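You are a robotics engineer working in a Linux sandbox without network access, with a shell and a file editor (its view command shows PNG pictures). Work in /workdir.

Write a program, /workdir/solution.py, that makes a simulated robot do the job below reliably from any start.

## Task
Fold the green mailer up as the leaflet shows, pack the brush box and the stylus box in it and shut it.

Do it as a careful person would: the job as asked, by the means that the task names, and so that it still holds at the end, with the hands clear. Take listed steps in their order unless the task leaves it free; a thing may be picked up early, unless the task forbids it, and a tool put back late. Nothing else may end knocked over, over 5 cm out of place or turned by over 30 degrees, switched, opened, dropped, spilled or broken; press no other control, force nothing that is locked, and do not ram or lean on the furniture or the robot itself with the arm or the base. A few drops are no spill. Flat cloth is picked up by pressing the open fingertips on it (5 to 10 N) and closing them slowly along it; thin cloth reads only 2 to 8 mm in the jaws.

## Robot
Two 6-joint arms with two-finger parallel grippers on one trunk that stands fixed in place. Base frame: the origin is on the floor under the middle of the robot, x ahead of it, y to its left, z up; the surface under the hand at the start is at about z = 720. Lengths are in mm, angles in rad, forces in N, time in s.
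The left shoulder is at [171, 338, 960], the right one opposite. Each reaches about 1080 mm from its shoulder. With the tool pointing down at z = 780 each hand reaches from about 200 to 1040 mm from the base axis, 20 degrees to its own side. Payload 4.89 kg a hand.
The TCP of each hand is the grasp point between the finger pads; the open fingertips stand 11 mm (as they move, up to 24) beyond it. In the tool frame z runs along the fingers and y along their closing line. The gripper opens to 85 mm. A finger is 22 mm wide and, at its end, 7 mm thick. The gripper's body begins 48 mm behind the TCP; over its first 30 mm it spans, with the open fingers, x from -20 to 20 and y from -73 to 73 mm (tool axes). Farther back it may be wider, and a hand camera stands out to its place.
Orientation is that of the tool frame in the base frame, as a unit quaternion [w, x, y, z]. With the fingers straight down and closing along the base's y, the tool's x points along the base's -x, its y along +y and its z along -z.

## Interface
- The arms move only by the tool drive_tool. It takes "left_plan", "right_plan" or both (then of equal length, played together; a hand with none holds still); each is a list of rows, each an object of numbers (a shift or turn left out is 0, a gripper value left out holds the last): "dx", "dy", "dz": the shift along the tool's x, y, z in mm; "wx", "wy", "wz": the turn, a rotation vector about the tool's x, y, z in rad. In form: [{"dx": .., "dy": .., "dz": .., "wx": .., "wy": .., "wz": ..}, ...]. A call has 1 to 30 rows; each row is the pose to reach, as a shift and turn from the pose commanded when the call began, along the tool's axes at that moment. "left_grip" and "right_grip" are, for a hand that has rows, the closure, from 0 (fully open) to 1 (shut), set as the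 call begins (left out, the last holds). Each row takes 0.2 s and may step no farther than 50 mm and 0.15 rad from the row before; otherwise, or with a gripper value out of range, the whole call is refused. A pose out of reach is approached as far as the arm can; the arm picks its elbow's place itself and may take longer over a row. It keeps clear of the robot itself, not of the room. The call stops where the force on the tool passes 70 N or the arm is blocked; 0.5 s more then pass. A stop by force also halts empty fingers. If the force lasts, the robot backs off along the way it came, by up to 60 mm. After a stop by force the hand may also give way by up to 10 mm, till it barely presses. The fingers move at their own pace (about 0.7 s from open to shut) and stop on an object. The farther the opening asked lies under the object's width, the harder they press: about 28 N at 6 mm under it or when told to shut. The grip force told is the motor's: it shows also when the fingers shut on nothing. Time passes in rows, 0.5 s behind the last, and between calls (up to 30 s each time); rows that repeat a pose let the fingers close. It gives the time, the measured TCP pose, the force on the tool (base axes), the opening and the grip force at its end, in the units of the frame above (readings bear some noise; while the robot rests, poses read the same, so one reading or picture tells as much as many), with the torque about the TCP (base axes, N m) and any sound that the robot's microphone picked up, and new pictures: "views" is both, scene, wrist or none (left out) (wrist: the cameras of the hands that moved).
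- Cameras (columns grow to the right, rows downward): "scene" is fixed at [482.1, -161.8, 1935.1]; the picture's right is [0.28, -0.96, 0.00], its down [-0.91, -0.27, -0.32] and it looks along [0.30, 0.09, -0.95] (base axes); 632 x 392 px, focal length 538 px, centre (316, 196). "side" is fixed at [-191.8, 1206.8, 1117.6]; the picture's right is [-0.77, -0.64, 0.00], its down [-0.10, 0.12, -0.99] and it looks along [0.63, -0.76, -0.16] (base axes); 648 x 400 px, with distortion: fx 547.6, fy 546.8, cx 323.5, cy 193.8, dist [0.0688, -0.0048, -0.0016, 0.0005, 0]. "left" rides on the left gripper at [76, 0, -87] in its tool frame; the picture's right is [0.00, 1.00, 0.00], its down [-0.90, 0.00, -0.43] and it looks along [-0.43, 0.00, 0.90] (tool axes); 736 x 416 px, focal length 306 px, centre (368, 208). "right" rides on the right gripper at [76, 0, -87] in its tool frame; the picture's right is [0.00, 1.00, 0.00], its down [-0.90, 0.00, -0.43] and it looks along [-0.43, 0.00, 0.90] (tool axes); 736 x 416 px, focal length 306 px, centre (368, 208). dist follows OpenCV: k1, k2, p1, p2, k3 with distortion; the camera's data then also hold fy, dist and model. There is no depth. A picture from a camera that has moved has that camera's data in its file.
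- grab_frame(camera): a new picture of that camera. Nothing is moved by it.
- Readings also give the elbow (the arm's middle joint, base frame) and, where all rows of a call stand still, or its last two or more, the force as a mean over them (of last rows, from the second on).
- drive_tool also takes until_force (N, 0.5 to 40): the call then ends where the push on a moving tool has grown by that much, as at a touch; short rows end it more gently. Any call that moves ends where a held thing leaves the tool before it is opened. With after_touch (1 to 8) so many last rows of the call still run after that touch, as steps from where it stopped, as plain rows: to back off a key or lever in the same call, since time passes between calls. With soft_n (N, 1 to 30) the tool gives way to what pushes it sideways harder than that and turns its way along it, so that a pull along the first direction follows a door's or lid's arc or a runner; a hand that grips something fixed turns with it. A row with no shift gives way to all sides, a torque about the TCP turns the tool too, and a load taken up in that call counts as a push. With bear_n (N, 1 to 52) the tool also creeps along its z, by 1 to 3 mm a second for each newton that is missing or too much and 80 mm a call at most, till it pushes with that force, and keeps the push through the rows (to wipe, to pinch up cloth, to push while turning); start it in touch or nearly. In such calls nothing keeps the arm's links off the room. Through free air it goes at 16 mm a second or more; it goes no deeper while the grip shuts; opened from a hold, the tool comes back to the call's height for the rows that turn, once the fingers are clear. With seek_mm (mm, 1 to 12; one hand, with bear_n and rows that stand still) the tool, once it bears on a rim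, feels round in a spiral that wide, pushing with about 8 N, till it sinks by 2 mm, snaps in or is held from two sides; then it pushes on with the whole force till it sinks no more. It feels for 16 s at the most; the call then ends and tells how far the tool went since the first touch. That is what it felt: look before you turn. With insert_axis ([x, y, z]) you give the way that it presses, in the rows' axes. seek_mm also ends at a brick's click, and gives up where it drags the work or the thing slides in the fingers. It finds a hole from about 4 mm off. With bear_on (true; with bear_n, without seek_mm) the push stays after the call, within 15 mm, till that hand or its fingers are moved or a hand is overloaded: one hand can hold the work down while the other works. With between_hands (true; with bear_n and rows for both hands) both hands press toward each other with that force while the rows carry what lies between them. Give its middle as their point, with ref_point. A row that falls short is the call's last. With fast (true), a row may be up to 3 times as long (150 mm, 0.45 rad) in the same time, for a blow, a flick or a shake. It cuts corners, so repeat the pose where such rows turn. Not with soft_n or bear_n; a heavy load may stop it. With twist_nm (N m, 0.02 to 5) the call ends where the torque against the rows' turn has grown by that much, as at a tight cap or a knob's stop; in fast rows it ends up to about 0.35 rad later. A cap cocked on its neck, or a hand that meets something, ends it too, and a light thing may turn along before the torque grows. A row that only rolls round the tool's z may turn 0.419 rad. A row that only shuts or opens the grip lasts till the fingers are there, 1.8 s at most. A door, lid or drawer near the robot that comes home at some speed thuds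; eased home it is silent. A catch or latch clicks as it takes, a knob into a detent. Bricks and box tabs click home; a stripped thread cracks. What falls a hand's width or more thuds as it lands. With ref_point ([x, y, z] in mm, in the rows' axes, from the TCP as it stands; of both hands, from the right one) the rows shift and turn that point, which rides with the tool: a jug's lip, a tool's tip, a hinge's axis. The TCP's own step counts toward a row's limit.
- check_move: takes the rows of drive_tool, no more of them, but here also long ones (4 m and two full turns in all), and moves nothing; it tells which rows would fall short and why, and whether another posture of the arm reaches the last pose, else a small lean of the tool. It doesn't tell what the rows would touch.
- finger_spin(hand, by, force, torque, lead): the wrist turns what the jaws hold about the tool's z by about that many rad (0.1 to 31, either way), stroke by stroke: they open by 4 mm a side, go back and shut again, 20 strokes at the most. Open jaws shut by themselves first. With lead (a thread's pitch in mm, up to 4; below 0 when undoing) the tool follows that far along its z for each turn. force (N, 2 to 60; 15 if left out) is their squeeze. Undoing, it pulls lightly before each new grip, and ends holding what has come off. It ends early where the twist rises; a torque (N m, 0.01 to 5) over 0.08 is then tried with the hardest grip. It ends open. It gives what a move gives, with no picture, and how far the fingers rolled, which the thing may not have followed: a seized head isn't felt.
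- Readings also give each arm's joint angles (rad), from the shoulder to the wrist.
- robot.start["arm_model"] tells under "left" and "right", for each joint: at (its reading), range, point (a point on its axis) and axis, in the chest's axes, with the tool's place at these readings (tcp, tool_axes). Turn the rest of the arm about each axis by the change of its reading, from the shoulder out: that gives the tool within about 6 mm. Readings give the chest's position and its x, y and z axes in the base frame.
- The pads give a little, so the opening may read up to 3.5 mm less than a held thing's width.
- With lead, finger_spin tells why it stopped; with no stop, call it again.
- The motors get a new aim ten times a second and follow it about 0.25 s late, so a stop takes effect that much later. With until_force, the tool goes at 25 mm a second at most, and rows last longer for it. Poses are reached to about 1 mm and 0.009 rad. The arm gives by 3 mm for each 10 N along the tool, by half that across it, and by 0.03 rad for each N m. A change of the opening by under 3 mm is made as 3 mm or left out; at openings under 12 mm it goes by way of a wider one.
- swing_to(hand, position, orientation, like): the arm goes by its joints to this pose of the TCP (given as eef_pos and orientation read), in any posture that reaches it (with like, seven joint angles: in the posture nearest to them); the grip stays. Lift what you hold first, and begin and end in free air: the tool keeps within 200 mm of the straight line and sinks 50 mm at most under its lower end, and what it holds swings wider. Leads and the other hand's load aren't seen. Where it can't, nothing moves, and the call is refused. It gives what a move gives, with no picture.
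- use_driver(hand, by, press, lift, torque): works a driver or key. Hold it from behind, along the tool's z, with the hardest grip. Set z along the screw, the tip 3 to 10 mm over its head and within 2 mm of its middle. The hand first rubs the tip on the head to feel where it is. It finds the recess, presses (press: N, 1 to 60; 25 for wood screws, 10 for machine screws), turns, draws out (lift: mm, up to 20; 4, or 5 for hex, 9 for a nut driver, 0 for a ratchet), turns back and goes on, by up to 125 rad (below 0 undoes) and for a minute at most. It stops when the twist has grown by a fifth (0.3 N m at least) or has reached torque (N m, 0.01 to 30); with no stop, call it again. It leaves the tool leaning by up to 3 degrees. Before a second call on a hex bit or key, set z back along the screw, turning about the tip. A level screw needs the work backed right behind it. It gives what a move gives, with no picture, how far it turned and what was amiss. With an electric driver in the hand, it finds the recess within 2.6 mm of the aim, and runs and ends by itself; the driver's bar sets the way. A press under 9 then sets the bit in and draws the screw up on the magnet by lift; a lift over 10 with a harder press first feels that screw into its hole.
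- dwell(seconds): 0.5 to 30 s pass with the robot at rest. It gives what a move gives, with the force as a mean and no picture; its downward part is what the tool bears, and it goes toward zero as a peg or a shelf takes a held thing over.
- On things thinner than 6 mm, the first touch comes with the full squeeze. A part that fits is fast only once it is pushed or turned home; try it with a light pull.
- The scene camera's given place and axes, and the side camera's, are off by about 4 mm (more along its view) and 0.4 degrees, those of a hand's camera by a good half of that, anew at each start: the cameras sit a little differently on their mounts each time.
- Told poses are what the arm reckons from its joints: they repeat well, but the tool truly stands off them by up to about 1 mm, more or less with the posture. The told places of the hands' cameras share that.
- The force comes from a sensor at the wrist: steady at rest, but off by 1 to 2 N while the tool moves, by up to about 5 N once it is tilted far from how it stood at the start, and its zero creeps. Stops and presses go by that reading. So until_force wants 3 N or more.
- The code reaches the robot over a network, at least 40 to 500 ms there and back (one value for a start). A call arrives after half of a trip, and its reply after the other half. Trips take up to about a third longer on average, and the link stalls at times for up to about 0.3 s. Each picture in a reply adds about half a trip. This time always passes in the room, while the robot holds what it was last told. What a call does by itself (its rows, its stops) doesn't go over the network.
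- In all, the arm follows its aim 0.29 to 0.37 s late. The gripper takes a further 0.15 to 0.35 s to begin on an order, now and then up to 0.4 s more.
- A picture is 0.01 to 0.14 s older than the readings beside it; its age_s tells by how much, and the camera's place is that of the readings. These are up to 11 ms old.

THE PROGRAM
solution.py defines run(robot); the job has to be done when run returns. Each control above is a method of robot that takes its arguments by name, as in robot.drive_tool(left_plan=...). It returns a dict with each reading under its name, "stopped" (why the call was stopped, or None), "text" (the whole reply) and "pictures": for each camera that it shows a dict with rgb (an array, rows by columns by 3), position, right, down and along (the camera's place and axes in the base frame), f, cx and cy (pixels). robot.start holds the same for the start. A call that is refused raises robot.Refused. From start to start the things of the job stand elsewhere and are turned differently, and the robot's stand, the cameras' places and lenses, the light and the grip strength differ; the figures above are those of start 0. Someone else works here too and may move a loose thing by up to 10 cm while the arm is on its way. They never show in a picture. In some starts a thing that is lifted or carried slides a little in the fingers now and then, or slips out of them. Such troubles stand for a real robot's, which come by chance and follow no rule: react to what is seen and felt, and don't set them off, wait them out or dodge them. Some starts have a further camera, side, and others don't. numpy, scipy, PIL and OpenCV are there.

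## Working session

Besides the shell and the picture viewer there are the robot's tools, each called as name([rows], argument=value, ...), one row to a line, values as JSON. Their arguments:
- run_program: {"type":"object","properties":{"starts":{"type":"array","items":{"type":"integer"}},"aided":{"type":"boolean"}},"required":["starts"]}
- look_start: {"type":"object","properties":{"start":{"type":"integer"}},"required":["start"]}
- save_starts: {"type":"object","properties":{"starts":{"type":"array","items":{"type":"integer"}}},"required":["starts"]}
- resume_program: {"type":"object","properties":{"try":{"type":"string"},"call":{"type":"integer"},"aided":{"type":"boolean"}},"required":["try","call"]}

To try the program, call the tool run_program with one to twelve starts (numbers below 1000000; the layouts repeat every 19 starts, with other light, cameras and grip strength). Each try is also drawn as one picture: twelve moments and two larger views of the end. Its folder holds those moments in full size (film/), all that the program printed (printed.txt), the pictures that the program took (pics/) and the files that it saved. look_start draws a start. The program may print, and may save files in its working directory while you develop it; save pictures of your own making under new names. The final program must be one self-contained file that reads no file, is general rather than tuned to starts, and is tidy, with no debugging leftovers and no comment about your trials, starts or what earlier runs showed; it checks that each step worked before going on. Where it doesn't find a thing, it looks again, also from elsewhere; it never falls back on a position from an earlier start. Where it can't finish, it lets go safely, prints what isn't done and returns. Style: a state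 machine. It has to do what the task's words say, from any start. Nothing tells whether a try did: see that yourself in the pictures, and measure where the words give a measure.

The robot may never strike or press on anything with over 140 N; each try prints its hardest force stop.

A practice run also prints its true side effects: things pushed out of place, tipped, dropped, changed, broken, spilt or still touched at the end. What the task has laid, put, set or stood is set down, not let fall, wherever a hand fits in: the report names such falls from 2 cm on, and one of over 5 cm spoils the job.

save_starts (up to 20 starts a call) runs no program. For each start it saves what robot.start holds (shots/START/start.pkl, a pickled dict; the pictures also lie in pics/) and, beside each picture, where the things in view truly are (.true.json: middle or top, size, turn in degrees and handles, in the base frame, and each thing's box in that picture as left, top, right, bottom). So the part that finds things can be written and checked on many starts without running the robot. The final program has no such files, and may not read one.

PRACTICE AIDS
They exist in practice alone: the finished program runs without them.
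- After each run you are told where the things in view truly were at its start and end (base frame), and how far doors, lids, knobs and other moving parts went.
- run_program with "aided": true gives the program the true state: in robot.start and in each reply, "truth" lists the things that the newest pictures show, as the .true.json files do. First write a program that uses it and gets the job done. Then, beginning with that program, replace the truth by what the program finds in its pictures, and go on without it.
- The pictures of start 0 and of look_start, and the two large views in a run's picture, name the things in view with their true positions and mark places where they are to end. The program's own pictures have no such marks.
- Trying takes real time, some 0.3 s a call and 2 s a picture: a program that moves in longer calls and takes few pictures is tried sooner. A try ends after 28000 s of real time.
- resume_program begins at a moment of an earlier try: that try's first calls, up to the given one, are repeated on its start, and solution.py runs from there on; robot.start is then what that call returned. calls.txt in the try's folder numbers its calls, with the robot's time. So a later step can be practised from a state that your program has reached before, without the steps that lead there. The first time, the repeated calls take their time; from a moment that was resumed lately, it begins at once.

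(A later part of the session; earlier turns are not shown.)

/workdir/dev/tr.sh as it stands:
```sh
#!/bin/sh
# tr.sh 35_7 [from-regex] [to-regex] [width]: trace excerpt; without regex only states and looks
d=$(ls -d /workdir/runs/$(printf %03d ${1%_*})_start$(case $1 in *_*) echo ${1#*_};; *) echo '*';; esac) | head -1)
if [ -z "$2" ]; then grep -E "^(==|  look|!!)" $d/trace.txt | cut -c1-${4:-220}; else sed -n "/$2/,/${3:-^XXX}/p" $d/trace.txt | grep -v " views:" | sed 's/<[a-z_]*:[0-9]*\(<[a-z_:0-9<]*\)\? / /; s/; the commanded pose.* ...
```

```bash
cd /workdir/dev && cat see.py log.py r240.py rs.py
```

```text
# ---------------------------------------------------------------- seeing

def project(view, points):
    d = np.asarray(points, float) - view["position"]
    depth = np.maximum(d @ view["along"], 1.0)
    return np.stack([view["cx"] - 0.5 + view["f"] * (d @ view["right"]) / depth,
                     view["cy"] - 0.5 + view["f"] * (d @ view["down"]) / depth], -1)


def sample(image, pixels):
    """The image at a table of pixel places; not a number outside of it."""
    return cv2.remap(image.astype(np.float32), pixels.astype(np.float32), None, cv2.INTER_LINEAR, borderValue=(np.nan,) * 4)


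def channels(rgb):
    r, g, b = np.moveaxis(cv2.GaussianBlur(rgb.astype(np.float32), (0, 0), 0.7), -1, 0)
    return r, g, b, r + g + b + 20


def greenness(rgb):
    """Two maps: about 1 on the green card and 0 on wood and cut edges; 1 on the card, -1 on wood and 0 on other things."""
    r, g, b, total = channels(rgb)
    hue = (g - r) / total
    card = (hue > 0.04) & ((g - b) / total > 0.04)
    wood = (hue < -0.035) & ((r - b) / total > 0.11)
    high = np.median(hue[card]) if card.sum() > 200 else 0.15
    low = np.median(hue[wood]) if wood.sum() > 200 else -0.12
    level = np.clip((hue - low) / (high - low), 0, 1.1)
    level = np.where((g - b) / total < 0.015, np.minimum(level, 0.4), level)
    return level, (level > 0.6).astype(np.float32) - (wood & (level < 0.4))


def edge_samples(spacing=5.0):
    """Points along every panel's outline: panel, place, outward normal, whether the card is cut there."""
    rows = []
    for index, name in enumerate(PANELS):
        flat = np.array(PANELS[name][3], float)
        others = [np.array(p[3], np.float32) for n, p in PANELS.items() if n != name]
        sense = np.sign(cv2.contourArea(flat.astype(np.float32), True))
        for a, b in zip(flat, np.roll(flat, -1, 0)):
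            length = np.linalg.norm(b - a)
            normal = sense * np.array([b[1] - a[1], a[0] - b[0]]) / length
            count = max(1, round(length / spacing))
            for s in (np.arange(count) + 0.5) / count:
                p = a + s * (b - a)
                cut = all(cv2.pointPolygonTest(o, tuple(p + 0.7 * normal), False) < 0 for o in others)
                rows.append([index, *p, *normal, cut])
    rows = np.array(rows)
    return rows[:, 0].astype(int), rows[:, 1:3], rows[:, 3:5], rows[:, 5] > 0


def panel_masks():
    masks = []
    for name in PANELS:
        mask = np.zeros((1200, 1200), np.uint8)
        cv2.fillPoly(mask, [np.round(outline(name)[:, :2] * 2 + 600).astype(np.int32)], 1)
        masks.append(mask > 0)
    return masks


EDGE_PANEL, EDGE_POINT, EDGE_NORMAL, EDGE_CUT = edge_samples()
PANEL_MASKS = panel_masks()


def gap_to_blank(points):
    """How near the nearest of some points, in the mailer's frame, comes to the flat blank."""
    return -max(cv2.pointPolygonTest(np.float32(p[3]), (x, y), True) for p in PANELS.values() for x, y, _ in points)


def floor_pose(state):
    return shift(state["x"], state["y"], state["z"]) @ turn(UP, state["yaw"])


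def placed_panels(state):
    floor = floor_pose(state)
    return np.array([floor @ t for t in panel_poses(state).values()])


def first_hit(panels, eye, points, skip=None):
    """How far before each point (mm) the line of sight first meets a panel; -inf where it meets none."""
    rays = points - eye
    length = np.linalg.norm(rays, axis=1)
    ahead = np.full(len(points), -np.inf)
    for index, (t, mask) in enumerate(zip(panels, PANEL_MASKS)):
        origin, way = (eye - t[:3, 3]) @ t[:3, :3], rays @ t[:3, :3]
        s = (MID - origin[2]) / np.where(abs(way[:, 2]) < 1e-6, 1e-6, way[:, 2])
        cell = np.clip((origin[:2] + s[:, None] * way[:, :2]) * 2 + 600.5, 0, 1199).astype(int)
        hit = mask[cell[:, 1], cell[:, 0]] & (s > 0)
        if skip is not None:
            hit &= skip != index
        ahead = np.where(hit, np.maximum(ahead, (1 - s) * length), ahead)
    return ahead


def corrected(view, state):
    """The view with its camera's mounting error, as far as the state knows it, taken out."""
    error = np.array([state.get((view["camera"], i), 0.0) for i in range(6)])
    axes = np.column_stack([view["right"], view["down"], view["along"]])
    turned = axes @ Rotation.from_rotvec(np.radians(error[3:])).as_matrix()
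    return dict(view, position=view["position"] + axes @ error[:3], **dict(zip(("right", "down", "along"), turned.T)))


def edge_places(panels, chosen, faces):
    t = panels[EDGE_PANEL[chosen]]
    return np.einsum("nij,nj->ni", t[:, :3, :3], np.column_stack([EDGE_POINT[chosen], faces])) + t[:, :3, 3]


def match_edges(view, state, reach):
    """Pairs the model's edges that should show in a view with the nearest drop of green, within reach mm."""
    view, panels = corrected(view, state), placed_panels(state)
    t, eye = panels[EDGE_PANEL], view["position"]
    faces = np.where(np.einsum("ni,ni->n", eye - t[:, :3, 3], t[:, :3, 2]) > MID, CARD, 0.0)
    points = edge_places(panels, slice(None), faces)
    outward = np.einsum("nij,nj->ni", t[:, :3, :2], EDGE_NORMAL)
    pixels = project(view, points)
    along = project(view, points + np.cross(t[:, :3, 2], outward)) - pixels
    out = project(view, points + outward) - pixels
    normals = along[:, ::-1] * (1, -1) / (np.linalg.norm(along, axis=1, keepdims=True) + 1e-9)
    normals *= np.sign(np.einsum("ni,ni->n", normals, out))[:, None]
    scale = view["f"] / np.maximum((points - eye) @ view["along"], 1.0)
    beyond = points + (normals[:, :1] * view["right"] + normals[:, 1:] * view["down"]) * (1.5 + 2 / scale[:, None])
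    rim = np.einsum("ni,ni->n", project(view, edge_places(panels, slice(None), CARD - faces)) - pixels, normals)
    shows = (first_hit(panels, eye, beyond) == -np.inf) | (EDGE_CUT & (rim > 1.6))
    shows &= first_hit(panels, eye, points - outward, EDGE_PANEL) < 2.0
    shows &= first_hit(panels, eye, beyond, EDGE_PANEL) < 3.0
    shows &= np.einsum("ni,ni->n", out, normals) > 0.12 * scale
    shows &= np.isfinite(sample(view["green"], pixels[None])[0])
    chosen = np.flatnonzero(shows)
    if not len(chosen):
        return None
    pixels, normals, scale = pixels[chosen], normals[chosen], scale[chosen]
    limit = np.maximum(reach * scale, 2.0)
    steps = np.arange(-math.ceil(min(limit.max(), 40)) - 2, math.ceil(min(limit.max(), 40)) + 2.1, 0.5)
    profile = sample(view["green"], pixels[:, None] + steps[None, :, None] * normals[:, None])
    drop = np.nan_to_num(profile[:, :-4] - profile[:, 4:]) * (np.nan_to_num(np.fmax(profile[:, :-4], np.roll(profile, 2, 1)[:, :-4])) > 0.7)
    steps = steps[2:-2]
    best = np.argmax(drop * np.clip(1.3 - 0.6 * (steps / limit[:, None]) ** 2, 0, 1) * (abs(steps) <= limit[:, None]), 1)
    near = np.clip(best[:, None] + np.arange(-2, 3), 0, len(steps) - 1)
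    weights = np.maximum(np.take_along_axis(drop, near, 1), 1e-3) ** 3
    offset = (steps[near] * weights).sum(1) / weights.sum(1)
    found = weights[:, 2] > 0.16 ** 3
    return dict(expected=chosen, chosen=chosen[found], faces=faces[chosen][found], normals=normals[found],
                pixels=(pixels + offset[:, None] * normals)[found], scale=scale[found])


def fit(views, state, free, reaches=(10, 6, 4, 2.5, 2, 2)):
    """Moves the free values (name -> how far each may be off) till the model's edges lie on those seen.

    Returns the new state and, for each panel, how many of its edge points should show and how many agree."""
    state, names = dict(state), list(free)
    start = np.array([state.get(n, 0.0) for n in names])
    spread = np.array([free[n] for n in names], float)

    def misses(values, pairs):
        trial = {**state, **dict(zip(names, values))}
        panels = placed_panels(trial)
        return np.concatenate([np.einsum("ni,ni->n", project(corrected(v, trial), edge_places(panels, m["chosen"], m["faces"])) - m["pixels"], m["normals"])
                               for v, m in pairs] + [np.zeros(0)])

    values = start.copy()
    for reach in reaches:
        pairs = [(v, m) for v in views if (m := match_edges(v, state, reach))]
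        scale = np.concatenate([m["scale"] for _, m in pairs] + [np.zeros(0)])
        miss = misses(values, pairs)
        slopes = np.column_stack([(misses(values + 0.05 * e, pairs) - miss) / 0.05 for e in np.eye(len(names))])
        change = np.zeros(len(names))
        for _ in range(4):
            weight = 0.3 / (1 + ((miss + slopes @ change) / np.maximum(0.3 * reach * scale, 0.7)) ** 2)
            change = -np.linalg.solve(slopes.T @ (slopes * weight[:, None]) + np.diag(spread ** -2),
                                      slopes.T @ (miss * weight) + (values - start) * spread ** -2)
        values += change
        state.update(zip(names, map(float, values)))
    agree = abs(misses(values, pairs)) < np.maximum(1.5 * scale, 1.0)
    expected = np.bincount(np.concatenate([EDGE_PANEL[m["expected"]] for _, m in pairs] + [np.zeros(0, int)]), minlength=len(PANELS))
    agreed = np.bincount(np.concatenate([EDGE_PANEL[m["chosen"]] for _, m in pairs] + [np.zeros(0, int)])[agree], minlength=len(PANELS))
    return state, dict(zip(PANELS, zip(expected.tolist(), agreed.tolist())))


def agreement(tally, names=PANELS):
    return sum(tally[n][1] for n in names) / max(sum(tally[n][0] for n in names), 1)


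def likeness(views, state):
    """How well a state explains the views: the green within its silhouette, and the edges found where it has them."""
    panels, total = placed_panels(state), 0.0
    for view in views:
        seen, mask = corrected(view, state), np.zeros(view["green"].shape, np.uint8)
        for t, name in zip(panels, PANELS):
            cv2.fillPoly(mask, [np.clip(project(seen, apply(t, outline(name))) * 8, -1e5, 1e5).astype(np.int32)], 1, shift=3)
        scale = view["f"] / np.linalg.norm(panels[0][:3, 3] - view["position"])
        total += view["evidence"][mask > 0].sum() / scale ** 2 / 100
        if view["camera"] in HANDS and (pairs := match_edges(view, state, 3)):
            total += 1.5 * len(pairs["chosen"]) - 0.6 * len(pairs["expected"])
    return total


def scan(views, state, ranges):
    """The state with the likeliest angle, out of its whole range, for each of these panels."""
    for names in list(ranges) * min(len(ranges), 2):
        low, high = ranges[names]
        trials = [state] + [{**state, **dict.fromkeys(names.split("+"), float(a))} for a in np.arange(low, high + 1, 5)]
        state = max(trials, key=lambda trial: likeness(views, trial) + 4 * (trial is trials[0]))
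    return state


def search_mailer(views, state, yaws):
    """The mailer's rough pose and how well it fits, by trying turns of its silhouette on a plan of the table."""
    cell, x0, y0 = 5.0, 250.0, -650.0
    x, y = np.meshgrid(np.arange(x0, 1350, cell), np.arange(y0, 650, cell))
    plane = np.stack([x, y, np.full_like(x, state["z"] + CARD)], -1)
    plans = [np.nan_to_num(sample(v["evidence"], project(corrected(v, state), plane))) for v in views]
    best = (-1.0, state)
    for yaw in yaws:
        panels, score, area = placed_panels(dict(state, yaw=yaw)), 0.0, 0.0
        for view, plan in zip(views, plans):
            eye, shape = view["position"], np.zeros((141, 141), np.uint8)
            for t, name in zip(panels, PANELS):
                rays = apply(t, outline(name)) - eye
                shadow = eye + rays * (state["z"] + CARD - eye[2]) / np.minimum(rays[:, 2:], -30)
                cv2.fillPoly(shape, [np.round(((shadow[:, :2] - (state["x"], state["y"])) / cell + 70) * 16).astype(np.int32)], 1, shift=4)
            pattern = (2.0 * shape - cv2.dilate(shape, np.ones((9, 9), np.uint8))).astype(np.float32)
            score = score + cv2.filter2D(plan, -1, pattern, borderType=cv2.BORDER_CONSTANT)
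            area = max(area, abs(pattern).sum())
        row, column = np.unravel_index(score.argmax(), score.shape)
        if score[row, column] / area > best[0]:
            best = (float(score[row, column] / area), dict(state, x=x0 + cell * column, y=y0 + cell * row, yaw=float(yaw)))
    return best


def item_mask(rgb, colour):
    r, g, b, total = channels(rgb)
    if colour == "blue":
        core = ((b - r) / total > 0.03) & ((b - g) / total > 0.025)
        return (cv2.dilate(core.astype(np.uint8), np.ones((3, 3), np.uint8)) > 0) & ((b - r) / total > -0.1) & ((b - g) / total > -0.03)
    return ((r - 2 * g + b) / total > 0.085) & ((r - g) / total > 0.14)


def item_blobs(view, item, base):
    """Outlines of the item's colour, without and with the glare and the print that adjoin it."""
    r, g, b, total = channels(view["rgb"])
    colour = item_mask(view["rgb"], item.colour) & ~view["hidden"]
    pale = (total > 300) & (r > g - 0.03 * total) & ((r - b < 0.085 * total) | (r - 2 * g + b > 0.035 * total))
    distance = cv2.distanceTransform((~colour).astype(np.uint8), cv2.DIST_L2, 3) * (view["position"][2] - base) / view["f"]
    for mask in (colour, colour | pale & (distance < 0.35 * item.size[0]) & ~view["hidden"]):
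        mask = cv2.morphologyEx(mask.astype(np.uint8), cv2.MORPH_CLOSE, np.ones((5, 5), np.uint8))
        for contour in cv2.findContours(mask, cv2.RETR_EXTERNAL, cv2.CHAIN_APPROX_NONE)[0]:
            if len(contour) >= 25 and colour[cv2.fillPoly(np.zeros_like(mask), [contour], 1) > 0].mean() > 0.15:
                yield contour


def item_outline(view, size, place, base):
    corners = np.array([(x, y, z) for x in (-0.5, 0.5) for y in (-0.5, 0.5) for z in (0, 1)]) * size
    return cv2.convexHull(project(view, apply(shift(*place[:2], base) @ turn(UP, place[2]), corners)).astype(np.float32))


def find_item(view, item, base):
    """Where a small box of that colour and size lies flat at that height, as x, y and turn; None if none shows."""
    blind = cv2.dilate(np.pad(view["hidden"][2:-2, 2:-2], 2, constant_values=True).astype(np.uint8), np.ones((5, 5), np.uint8)) > 0
    best = (0.75, None)
    for contour in item_blobs(view, item, base):
        pixels = contour[:, 0].astype(float)
        rays = view["along"] + ((pixels + 0.5 - (view["cx"], view["cy"])) / view["f"]) @ (view["right"], view["down"])
        if rays[:, 2].max() > -0.25:
            continue
        plan = (view["position"] + rays * (base + 0.7 * item.size[2] - view["position"][2]) / rays[:, 2:])[:, :2]
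        middle, (a, b), angle = cv2.minAreaRect(plan.astype(np.float32))
        rim = pixels[~blind[contour[:, 0, 1], contour[:, 0, 0]]]
        if not (0.5 < a * b / (item.size[0] * item.size[1]) < 2.2 and on_table(middle) and len(rim) > 0.6 * len(pixels)):
            continue
        rim = rim[::1 + len(rim) // 60]

        def misses(place):
            shape = item_outline(view, item.size, place, base)
            return [cv2.pointPolygonTest(shape, tuple(p), True) - 0.5 for p in rim]
        blob = cv2.convexHull(contour).astype(np.float32)
        for start in (angle, angle + 90):
            place = least_squares(misses, (*middle, start + 360), loss="soft_l1", diff_step=3e-4, max_nfev=25).x
            shape = item_outline(view, item.size, place, base)
            shared = cv2.intersectConvexConvex(shape, blob)[0]
            match = shared / (cv2.contourArea(shape) + cv2.contourArea(blob) - shared) + 1.5 / math.sqrt(cv2.contourArea(shape))
            if match > best[0]:
                best = (match, place)
    return best[1]


def share_inside(view, item, floor):
    """How much of an item's top shows through the mailer's opening."""
    rim = apply(floor, [(x, y, WALL_H) for x, y in mirrored([(EAR_X, -WALL_Y), (EAR_X, WALL_Y)])])
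    opening = cv2.fillConvexPoly(np.zeros(view["hidden"].shape, np.uint8), project(view, rim).astype(np.int32), 1) > 0
    scale = view["f"] / ((apply(floor, (0, 0, item.size[2])) - view["position"]) @ view["along"])
    return (item_mask(view["rgb"], item.colour) & opening).sum() / scale ** 2 / (item.size[0] * item.size[1])


def on_table(place):
    return 400 < place[0] < 1200 and abs(place[1]) < 580


# ================================================================ development wrapper
import pickle as _pk, base64 as _b64, traceback as _tb, time as _time
np.set_printoptions(precision=1, suppress=True, linewidth=200)
RESUME, STOP_AT, HOOK = None, None, None
TNAME = {"front": "front wall", "back": "back wall", "lid": "lid", "tuck": "tuck flap"}
SHORT = {"front": "F", "back": "B"}
for _s in HANDS:
    TNAME.update({_s + " front ear": _s + " front ear", _s + " back ear": _s + " back ear", _s + " outer": _s + " outer wall", _s + " top": _s + " wall top", _s + " inner": _s + " inner wall", _s + " wing": _s + " lid wing"})
    SHORT.update({_s + " " + n: _s[0] + k for n, k in (("front ear", "fe"), ("back ear", "be"), ("outer", "o"), ("top", "t"), ("inner", "i"), ("wing", "w"))})
def truth_of(r):
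    t = r.get("truth") or []
    if isinstance(t, dict): t = t.get("things", [])
    return {x["name"]: x for x in t}
def true_state(T, old):
    st = {}
    for n, t in TNAME.items():
        if "green mailer " + t in T: st[n] = T["green mailer " + t]["now"]
    if "green mailer" in T:
        m = T["green mailer"]; A = [(0, 0)]; B = [m["centre"][:2]]; P = panel_poses({**old, **st})
        for n, t in TNAME.items():
            if n in st and " ear" not in n and "wing" not in n:
                A.append(apply(P[n], (*PANELS[n][1], MID))[:2]); B.append(T["green mailer " + t]["pivot"][:2])
        A, B = np.array(A, float), np.array(B, float); a, b = A - A.mean(0), B - B.mean(0)
        yaw = math.degrees(math.atan2((a[:, 0] * b[:, 1] - a[:, 1] * b[:, 0]).sum(), (a * b).sum())) if len(A) > 3 else m["yaw"]
        c = B.mean(0) - turn(UP, yaw)[:2, :2] @ A.mean(0)
        st.update(x=c[0], y=c[1], yaw=yaw, tilt=m.get("tilt", 0))
    return st
def _out(*a):
    with open("trace.txt", "a") as f: print(*a, file=f)
class Spy:
    def __init__(s, robot, n=0):
        s._r = robot; s.start = robot.start; s.Refused = robot.Refused; s.n = n; s.job = None; s.T = truth_of(robot.start); s.t = robot.start.get("time_s", 0); s.fmax = 0
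    def __getattr__(s, name):
        def call(**k):
            where = "<".join("%s:%d" % (f.name, f.lineno) for f in _tb.extract_stack()[::-1] if f.name not in ("call", "move", "go", "work", "travel", "run", "<module>", "dwell", "_look") and "solution" in f.filename)[:60]
            try: r = getattr(s._r, name)(**k)
            except s.Refused as e:
                _out("REFUSED", name, e); s.n += 1; raise
            s.n += 1; s.t = r.get("time_s", s.t)
            if name != "grab_frame": s.T = {}
            s.T.update(truth_of(r))
            line = "%d t%.1f %s" % (s.n, s.t, where)
            if name != "grab_frame" and s.job:
                for h in HANDS:
                    Mi = np.linalg.inv(s.job.floor(h)); w, x, y, z = r[h + "_orientation"]; g = r[h + "_finger_gap"]
                    T = pose(r[h + "_eef_pos"], Rotation.from_quat([x, y, z, w]).as_matrix()); F = Mi[:3, :3] @ r[h + "_wrist_force"]; s.fmax = max(s.fmax, np.linalg.norm(F))
                    if h + "_plan" in k or np.linalg.norm(F) > 4: line += " %s%s p%s f%s g%.1f" % (h[0].upper(), len(k.get(h + "_plan", ())), tip_of(Mi @ T, min(g, 85)), F, g)
                if r["stopped"]: line += " STOP " + str(r["stopped"])[:110]
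                for l in r["text"].split("\n"):
                    if any(w in l for w in ("reach", "sound", "click", "thud", "heard", "short")): line += " | " + l[:120]
            _out(line)
            return r
        return call
_look0, _views0 = Bench.look, Bench.views
def _views(g, *cameras):
    g.seen = _views0(g, *cameras); g.allseen = getattr(g, "allseen", []) + g.seen
    return g.seen
def tell(g, tag="look"):
    st = true_state(g.robot.T, g.box)
    Mi = np.linalg.inv(floor_pose({**g.box, **st}))
    s = "  %s %d: " % (tag, g.robot.n) + " ".join(f"{SHORT.get(k, k)}={v:.0f}({g.box.get(k, 0) - v:+.{int(k in ('x', 'y', 'yaw'))}f})" for k, v in st.items() if (k in g.box and k not in g.settled) or abs(v - g.box.get(k, 0)) > 2.5)
    s += "".join(f" {SHORT.get(k, k)}=?({v:.0f})" for k, v in g.box.items() if k in PANELS and k not in st and k not in g.settled and st)
    if not st: s += " ".join(f"{SHORT.get(k, k)}={v:.0f}" for k, v in g.box.items() if isinstance(k, str) and k not in g.settled)
    for n, x in g.robot.T.items():
        if "brush" in n or "stylus" in n:
            p = apply(Mi, x["centre"])
            if abs(p[0]) < 110 and abs(p[1]) < 80: s += f" {n.split()[-2]}{p} y{x['yaw'] - st.get('yaw', 0):.0f} t{x.get('tilt')}"
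    _out(s); return st
def _look(g, doubts=(), rivals=(), slack=3.0):
    before = dict(g.box); g.allseen = []; c = _time.process_time()
    try: _look0(g, doubts, rivals, slack)
    finally:
        st = tell(g, "look(%.1fs)" % (_time.process_time() - c))
        slim = [{k: v for k, v in w.items() if k not in ("rgb", "green", "evidence", "hidden")} | dict(png=cv2.imencode(".png", w["rgb"])[1], hid=np.packbits(w["hidden"])) for w in g.allseen]
        _pk.dump(dict(views=slim, before=before, after=dict(g.box), truth=st, doubts=dict(doubts), rivals=list(rivals), slack=slack, settled=set(g.settled)), open("look_%04d.pkl" % g.robot.n, "wb"))
Bench.look, Bench.views = _look, _views
KEEP = "box level facts settled held aim items work_place turning_place clicks carried keep stiffness".split()
def _plain(v):
    if isinstance(v, Item): return ("ITEM", v.name)
    if isinstance(v, np.ndarray): return ("ARR", v.tolist())
    if isinstance(v, dict): return ("DICT", [(_plain(a), _plain(b)) for a, b in v.items()])
    if isinstance(v, set): return ("SET", [_plain(a) for a in v])
    return float(v) if isinstance(v, np.floating) else v
def _rich(v):
    if isinstance(v, tuple) and v[0] in ("ITEM", "ARR", "DICT", "SET"):
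        return {"ITEM": lambda x: BRUSH if x == BRUSH.name else STYLUS, "ARR": np.array, "DICT": lambda x: {_rich(a): _rich(b) for a, b in x}, "SET": lambda x: {_rich(a) for a in x}}[v[0]](v[1])
    return v
def run(robot):
    spy = Spy(robot, RESUME["n"] if RESUME else 0)
    job = spy.job = Job(spy)
    states = build_states(job)
    names = [state.name for state in states]
    index, attempts = 0, Counter()
    if RESUME:
        for k, v in RESUME["job"].items(): setattr(job, k, _rich(v))
        index = names.index(RESUME["state"]); attempts.update(RESUME["attempts"])
        if HOOK and HOOK(job): return
    log = []
    while index < len(states):
        state = states[index]
        if state.name == STOP_AT: break
        if state.done():
            index += 1
        elif state.needs and not states[names.index(state.needs)].done():
            index = names.index(state.needs)
        elif attempts[state.name] == state.tries:
            recover(job)
            print("not done:", names[index])
            break
        else:
            with open("states.txt", "a") as f: print(repr(dict(n=spy.n, state=state.name, attempts=dict(attempts), job={k: _plain(getattr(job, k)) for k in KEEP if hasattr(job, k)})), file=f)
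            attempts[state.name] += 1
            _out("== %s #%d call %d t%.0f" % (state.name, attempts[state.name], spy.n, spy.t))
            try:
                state.act(attempts[state.name] - 1)
            except (Trouble, robot.Refused) as trouble:
                print("[%d] %s: %s" % (spy.n, state.name, str(trouble)[:100])); _out("!! %s" % trouble)
                recover(job)
    else:
        print("DONE")
    print("t%.0f fmax%.0f repeats:" % (spy.t, spy.fmax), {k: v for k, v in attempts.items() if v > 1})
def scene(g, tag="", cams=("scene", "right", "left")):
    g.robot.T = {}
    for c in cams: g.robot.grab_frame(camera=c)
    st = true_state(g.robot.T, g.box)
    print(g.robot.n, tag, " ".join(f"{SHORT.get(k, k)}={v:.0f}" for k, v in st.items() if k in PANELS and abs(v) > 0.6 and k not in g.settled), *(g.floor()[:3, :3].T @ g.force(h) for h in HANDS))
RESUME = dict(n=240, state="lean the lid back", attempts={}, job={})
def HOOK(g):
    g.box = {'x': 682.5, 'y': -16.3, 'z': 719.33, 'yaw': -52.1, 'back': 89., 'lid': 12.4, 'tuck': 0., 'front': 90.}
    for c, e in (('left', (-1.07,1.48,0.99,0.006,-0.236,0.129)), ('right', (0.92,-2.56,-1.48,-0.09,-0.132,-0.063))):
        g.box.update({(c, i): v for i, v in enumerate(e)})
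    g.level = {'left': 719.78, 'right': 718.88}
    g.facts |= {"found", "calibrated"}
    g.work_place = np.array([680., -20]); g.turning_place = np.array([776., -20])
    for s in HANDS: g.settle_side(s)
    g.leave(left=[], right=[]); g.look()
# usage: rs.py RUN CALL|statename[#k] [STOP_AT] [extra files] -> builds solution.py resuming there; prints the call
import sys,glob,subprocess,os
run=sorted(glob.glob('/workdir/runs/%03d_start%s'%(int(sys.argv[1].split('_')[0]),(sys.argv[1].split('_')+['*'])[1])))[0]
rows=[eval(l) for l in open(run+'/states.txt')]
key,_,k=sys.argv[2].partition('#')
m=[r for r in rows if str(r['n'])==key or r['state']==key][int(k or 1)-1]
open('/workdir/dev/_res.py','w').write('RESUME = %r\nSTOP_AT = %r\n'%(m,sys.argv[3] if len(sys.argv)>3 and sys.argv[3] else None))
subprocess.run(['/workdir/dev/mk.sh','log.py','_res.py',*sys.argv[4:]])
print(os.path.basename(run),m['n'],m['state'])
```

View /workdir/start0/pics/000_scene.png

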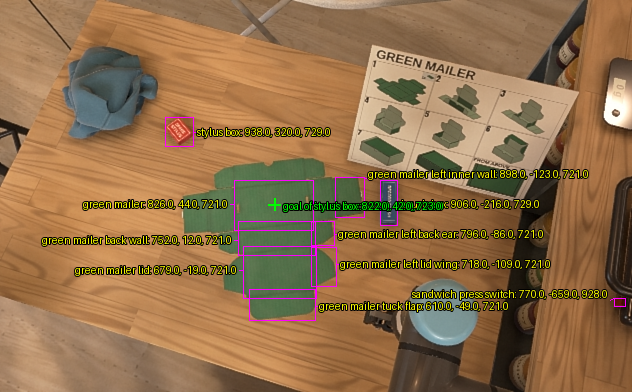

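```bash
cd /workdir/dev && ./tr.sh 39 | tail -40; cat dry.py | head -120; ls /workdir /workdir/runs | head -80
```

```text
== straighten the back wall #1 call 100 t344
  look(0.1s) 105: F=90(-1) B=88(+1) lid=14(-1) tuck=0(+0) lfe=93(-2) lbe=92(-3) rfe=93(-3) rbe=87(-3) x=685(+1.2) y=-12(-0.1) yaw=-51(+0.0)
== lean the lid back #1 call 105 t361
  look(0.1s) 108: F=90(-1) lid=14(-0) tuck=0(-0) lfe=93(-1) lbe=92(-3) rfe=93(-2) rbe=87(-2) x=685(-0.0) y=-12(-0.9) yaw=-51(-0.4) B=?(88)
  look(0.1s) 119: F=90(-1) lid=-35(+4) tuck=0(-1) lfe=93(-1) lbe=90(-3) rfe=93(-4) rbe=87(-3) x=694(+0.5) y=-9(-0.2) yaw=-48(-0.2) B=?(81)
  look(0.3s) 120: F=90(-1) lid=-35(+4) tuck=0(-1) lfe=93(-1) lbe=90(-3) rfe=93(-3) rbe=87(-3) x=694(+0.7) y=-9(-0.2) yaw=-48(-0.2) B=?(81)
== straighten the back wall #2 call 120 t402
  look(0.1s) 128: F=90(-1) B=83(-0) lid=-28(+1) lfe=93(-2) lbe=90(-3) rfe=93(-3) rbe=87(-3) x=695(+0.3) y=-9(-0.6) yaw=-48(-0.4) tuck=?(-1)
== lift the left side #1 call 128 t430
  look(0.1s) 138: F=90(-1) B=82(-1) lid=-28(+2) lfe=93(-4) lbe=90(-5) lo=43(-2) rfe=93(-3) rbe=87(-3) x=695(+1.5) y=-8(-1.3) yaw=-48(-0.3) tuck=?(-1) lt=?(2) li=?(2)
== roll the left side #1 call 138 t457
  look(0.2s) 154: F=90(-1) B=82(-2) lid=-28(+3) lfe=90(-1) lbe=90(-8) lo=90(+0) lt=77(+13) li=102(-12) rfe=93(-3) rbe=87(-1) x=696(+1.9) y=-9(-1.3) yaw=-48(-0.1) tuck=?(-0)
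== seat the left side #1 call 154 t497
  look(0.1s) 158: F=90(-1) B=88(-2) lid=-29(+3) lt=84(+6) li=95(-5) rfe=93(-3) rbe=87(-1) x=696(+1.5) y=-9(-1.1) yaw=-48(-0.4) tuck=?(-1)
== lift the right side #1 call 158 t508
  look(0.1s) 161: F=90(-1) lid=-29(+4) tuck=-0(-2) lt=84(+6) li=95(-5) rfe=93(-4) rbe=87(-2) x=697(+0.7) y=-10(+0.1) yaw=-48(-0.4) B=?(87)
  look(0.1s) 174: F=90(-1) B=88(-1) lid=-29(+2) lt=84(+6) li=95(-5) rfe=93(-5) rbe=87(-4) ro=42(-0) rt=5(-2) x=698(-1.0) y=-10(-0.5) yaw=-48(-0.4) tuck=?(-2) ri=?(3)
== roll the right side #1 call 174 t547
!! the right arm fell short of its pose
  look(5.8s) 179: lid=-29(+0) tuck=-0(-2) lt=84(+6) li=95(-5) rfe=93(-4) ro=42(-2) rt=5(-0) ri=1(+4) x=697(+1.2) y=-10(-1.1) yaw=-48(-0.5) B=?(88) F=?(89) rbe=?(84)
== roll the right side #2 call 179 t559
!! the right arm fell short of its pose
  look(5.1s) 187: lid=-29(-1) tuck=-0(-2) lt=84(+6) li=95(-5) rfe=93(-3) ro=42(-2) rt=5(+0) ri=1(+4) x=698(+0.8) y=-10(-1.4) yaw=-49(-0.6) B=?(89) F=?(89) rbe=?(85)
== roll the right side #3 call 187 t583
!! the right arm fell short of its pose
  look(5.0s) 195: lid=-29(-1) tuck=-0(-1) lt=84(+6) li=95(-5) rfe=93(-2) ro=42(-2) rt=5(+0) ri=1(+5) x=698(+0.9) y=-9(-1.5) yaw=-49(-0.5) B=?(89) F=?(89) rbe=?(85)
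  look(5.3s) 199: lid=-29(-2) tuck=-0(-0) lt=84(+6) li=95(-5) rfe=93(-3) ro=42(-2) rt=5(+0) ri=1(+5) x=698(+0.8) y=-9(-1.5) yaw=-49(-0.5) B=?(89) F=?(89) rbe=?(85)
# kinematic dry run of solution.py: catches code errors, row limits, unreachable rows and near misses in travel()
import sys,pickle,io,contextlib,os,json,glob,traceback
exec(''.join(open(f'/workdir/dev/{n}.py').read() for n in('core','model','see','arm','hand','paths','job','blank','fold','pack','machine','fake')))
np.set_printoptions(precision=1, suppress=True, linewidth=200)
R=Rotation
ST=int(sys.argv[1]);QUICK=len(sys.argv)>2
S=pickle.load(open(f'/workdir/shots/{ST}/start.pkl','rb'))
TRUE={}
for f in glob.glob(f'/workdir/shots/{ST}/pics/*.true.json'):
    t=json.load(open(f));t=t.get('things',t) if isinstance(t,dict) else t
    TRUE.update({x['name']:x for x in t})
err=lambda *a:print(*a)
def fit(views,state,free,reaches=None):return dict(state),{n:(10,10) for n in PANELS}
Bench.look=lambda s,*a,**k:None
Bench.measure=lambda s,v,st,*a,**k:(dict(st),1)
_views=Bench.views
Bench.views=lambda s,*c:_views(s,*c) if 'found' not in s.facts else [dict(S['pictures'][k],camera=k) for k in c]
PLACE={i:np.array([*x['centre'][:2],x['yaw']+(0 if x['size'][0]>x['size'][1] else 90)],float) for i in(BRUSH,STYLUS) for n,x in TRUE.items() if i.name in n}
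Placing.spot=lambda s,v,i,base=0:PLACE[i].copy() if not base else np.array([*apply(s.floor(),(0,24,0))[:2],s.box['yaw']])
def share_inside(*a):return 1
_sd=Job.set_down
def _set_down(s,i,t,*a):
    PLACE[i][:2]=tip_of(t)[:2];return _sd(s,i,t,*a)
Job.set_down=_set_down
CUR=[None,None];STATE=['']
_tr=Bench.travel
def _travel(s,*a,**k):
    CUR[:]=s,'<'.join(f.name for f in traceback.extract_stack()[::-1] if f.name not in('go','_travel','<module>','run','act'))
    try:return _tr(s,*a,**k)
    finally:CUR[0]=None
Bench.travel=_travel
def _press(s,h,t,n=0):
    s.work(**{h:t});s.clicks+=STATE[0].startswith('seat')
Bench.press=_press
_bs=build_states
def build_states(job):
    d.job=job
    def wrapd(st):
        def act(a):
            STATE[0]=st.name;st.act(a)
            if st.name=='calibrate the cameras':job.box.update(x=job.box['x']+5,y=job.box['y']+4,yaw=job.box['yaw']+2)
            if st.name=='lift the front wall':job.box.update(x=job.box['x']+2,y=job.box['y']+4,yaw=job.box['yaw']+3)
        return st._replace(act=act)
    return [wrapd(s) for s in _bs(job)]
def seg(a,b,c,e):
    s=np.linspace(0,1,14)[:,None];return np.linalg.norm((a+s*(b-a))[:,None]-(c+s*(e-c))[None],axis=2).min()
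class Dry:
    class Refused(Exception):pass
    def __init__(s):
        s.start=S;s.r=dict(S);s.t=0;s.n=0
        s.arms={h:Arm(S['arm_model'][h],np.array(S['chest position'])) for h in HANDS}
        s.q={h:np.array(S[h+'_joint angles']) for h in s.arms}
        s.T={h:pose(S[h+'_eef_pos'],R.from_quat(np.roll(S[h+'_orientation'],-1)).as_matrix()) for h in s.arms}
    def out(s,**k):
        r=dict(s.r,time_s=s.t,stopped=None,text='',pictures={});r.update(k)
        for h,T in s.T.items():
            r[h+'_eef_pos']=list(T[:3,3]);r[h+'_orientation']=list(np.roll(R.from_matrix(T[:3,:3]).as_quat(),1));r[h+'_joint angles']=list(s.q[h])
            low=apply(T,gripper_parts(r[h+'_finger_gap'])[0])[:,2].min()
            r[h+'_wrist_force']=[0,0,max(0,722-low)*2.7];r[h+'_grip_force']=20
            if any(f.name=='lift_edge' for f in traceback.extract_stack()) and k.get('push'):r[h+"_wrist_force"]=T[:3,0]*22+(0,0,5)
            if r[h+'_finger_gap']==0:r[h+'_finger_gap']=2
        return r
    def links(s,h):
        t,ax,p=s.arms[h].forward(s.q[h]);return [(p[2],p[3],55),(p[3],p[4],50),(p[4],apply(t,(0,0,-200)),52),(apply(t,(0,0,-200)),apply(t,(0,0,-60)),45)]
    def drive_tool(s,**k):
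        s.n+=1;n=0;log={};qs={};tag=f'{STATE[0]} call {s.n}'
        for h in s.T:
            rows=k.get(h+'_plan')
            if not rows:continue
            assert 1<=len(rows)<=30 and n in(0,len(rows));n=len(rows);a=s.T[h];p=a;bad=0;log[h]=[];qs[h]=[];low=999
            if h+'_grip' in k:assert 0<=k[h+'_grip']<=1;s.r[h+'_finger_gap']=85*(1-k[h+'_grip'])
            for w in rows:
                b=a@pose([w.get(x,0) for x in('dx','dy','dz')],R.from_rotvec([w.get(x,0) for x in('wx','wy','wz')]).as_matrix())
                assert np.linalg.norm(b[:3,3]-p[:3,3])<=50 and np.linalg.norm(rotvec(p,b))<=.15
                q=s.arms[h].inverse(b,s.q[h]);p=b;log[h].append(b)
                if q is None:bad+=1
                else:s.q[h]=q;low=min(low,s.arms[h].forward(q)[2][3][2])
                qs[h].append(s.q[h])
            if low<835:err(f'{tag} {h}: forearm end at {low:.0f}')
            if bad:err(f'{tag} {h}: {bad}/{n} rows out of reach, end {p[:3,3].round()} q {s.q[h].round(1)}')
            s.T[h]=p
        near=(999,)
        for i in range(n):
            for h in qs:s.q[h]=qs[h][i]
            near=min(near,min((round(seg(a,b,c,e)-r1-r2),j,m,i) for j,(a,b,r1) in enumerate(s.links('left')) for m,(c,e,r2) in enumerate(s.links('right'))))
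        if near[0]<30:err(f'{tag}: arms {near}')
        if CUR[0] and not QUICK:
            g=CUR[0];Mi=np.linalg.inv(g.floor());worst={}
            for i in range(n):
                P={h:Mi@(log[h][i] if h in log else s.T[h]) for h in s.T};gp={h:s.r[h+'_finger_gap'] for h in s.T}
                for h in log:
                    for nm,(dd,part) in clear(P[h],gp[h],g.box,5).items():
                        if nm not in('table','floor') or dd<-1.5:worst[h[0],nm]=min(worst.get((h[0],nm),(99,)),(round(dd),part,i))
                if np.linalg.norm(P['left'][:3,3]-P['right'][:3,3])<330:
                    dd,part=hh(P['left'],gp['left'],P['right'],gp['right'])
                    if dd<20:worst['HH']=min(worst.get('HH',(99,)),(round(dd),part,i))
            if worst:err(f'{tag} {CUR[1]} rows {n}:',str(worst).replace("'",""))
        s.t+=.2*n+.9
        fr=[f.name for f in traceback.extract_stack()]
        return s.out(stopped='touch' if 'feel_table' in fr else None,push=len(log)==2)
    def grab_frame(s,camera):return s.out(pictures={camera:S['pictures'][camera]})
    def dwell(s,seconds):s.t+=seconds;return s.out()
def _feel(s,h):s.move(**{h:raised(s.aim[h],-8)});return 720.
Placing.feel_table=_feel
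d=Dry()
run(d)
print('dry',ST,d.n,'calls',round(d.t),'s')
/workdir:
__pycache__
dev
pics
runs
shots
solution.py
start0
tmp

/workdir/runs:
002_start0
003_start7
004_start7
005_start7
006_start7
007_start7
008_start7
009_start3
009_start7
010_start7
011_start7
012_start7
013_start7
014_start7
015_start7
016_start7
017_start7
018_start7
019_start7
020_start7
021_start7
022_start7
023_start7
024_start7
025_start7
026_start7
027_start7
028_start7
029_start7
030_start7
031_start7
032_start7
033_start7
034_start7
035_start3
035_start7
036_start7
037_start7
038_start7
039_start7
```

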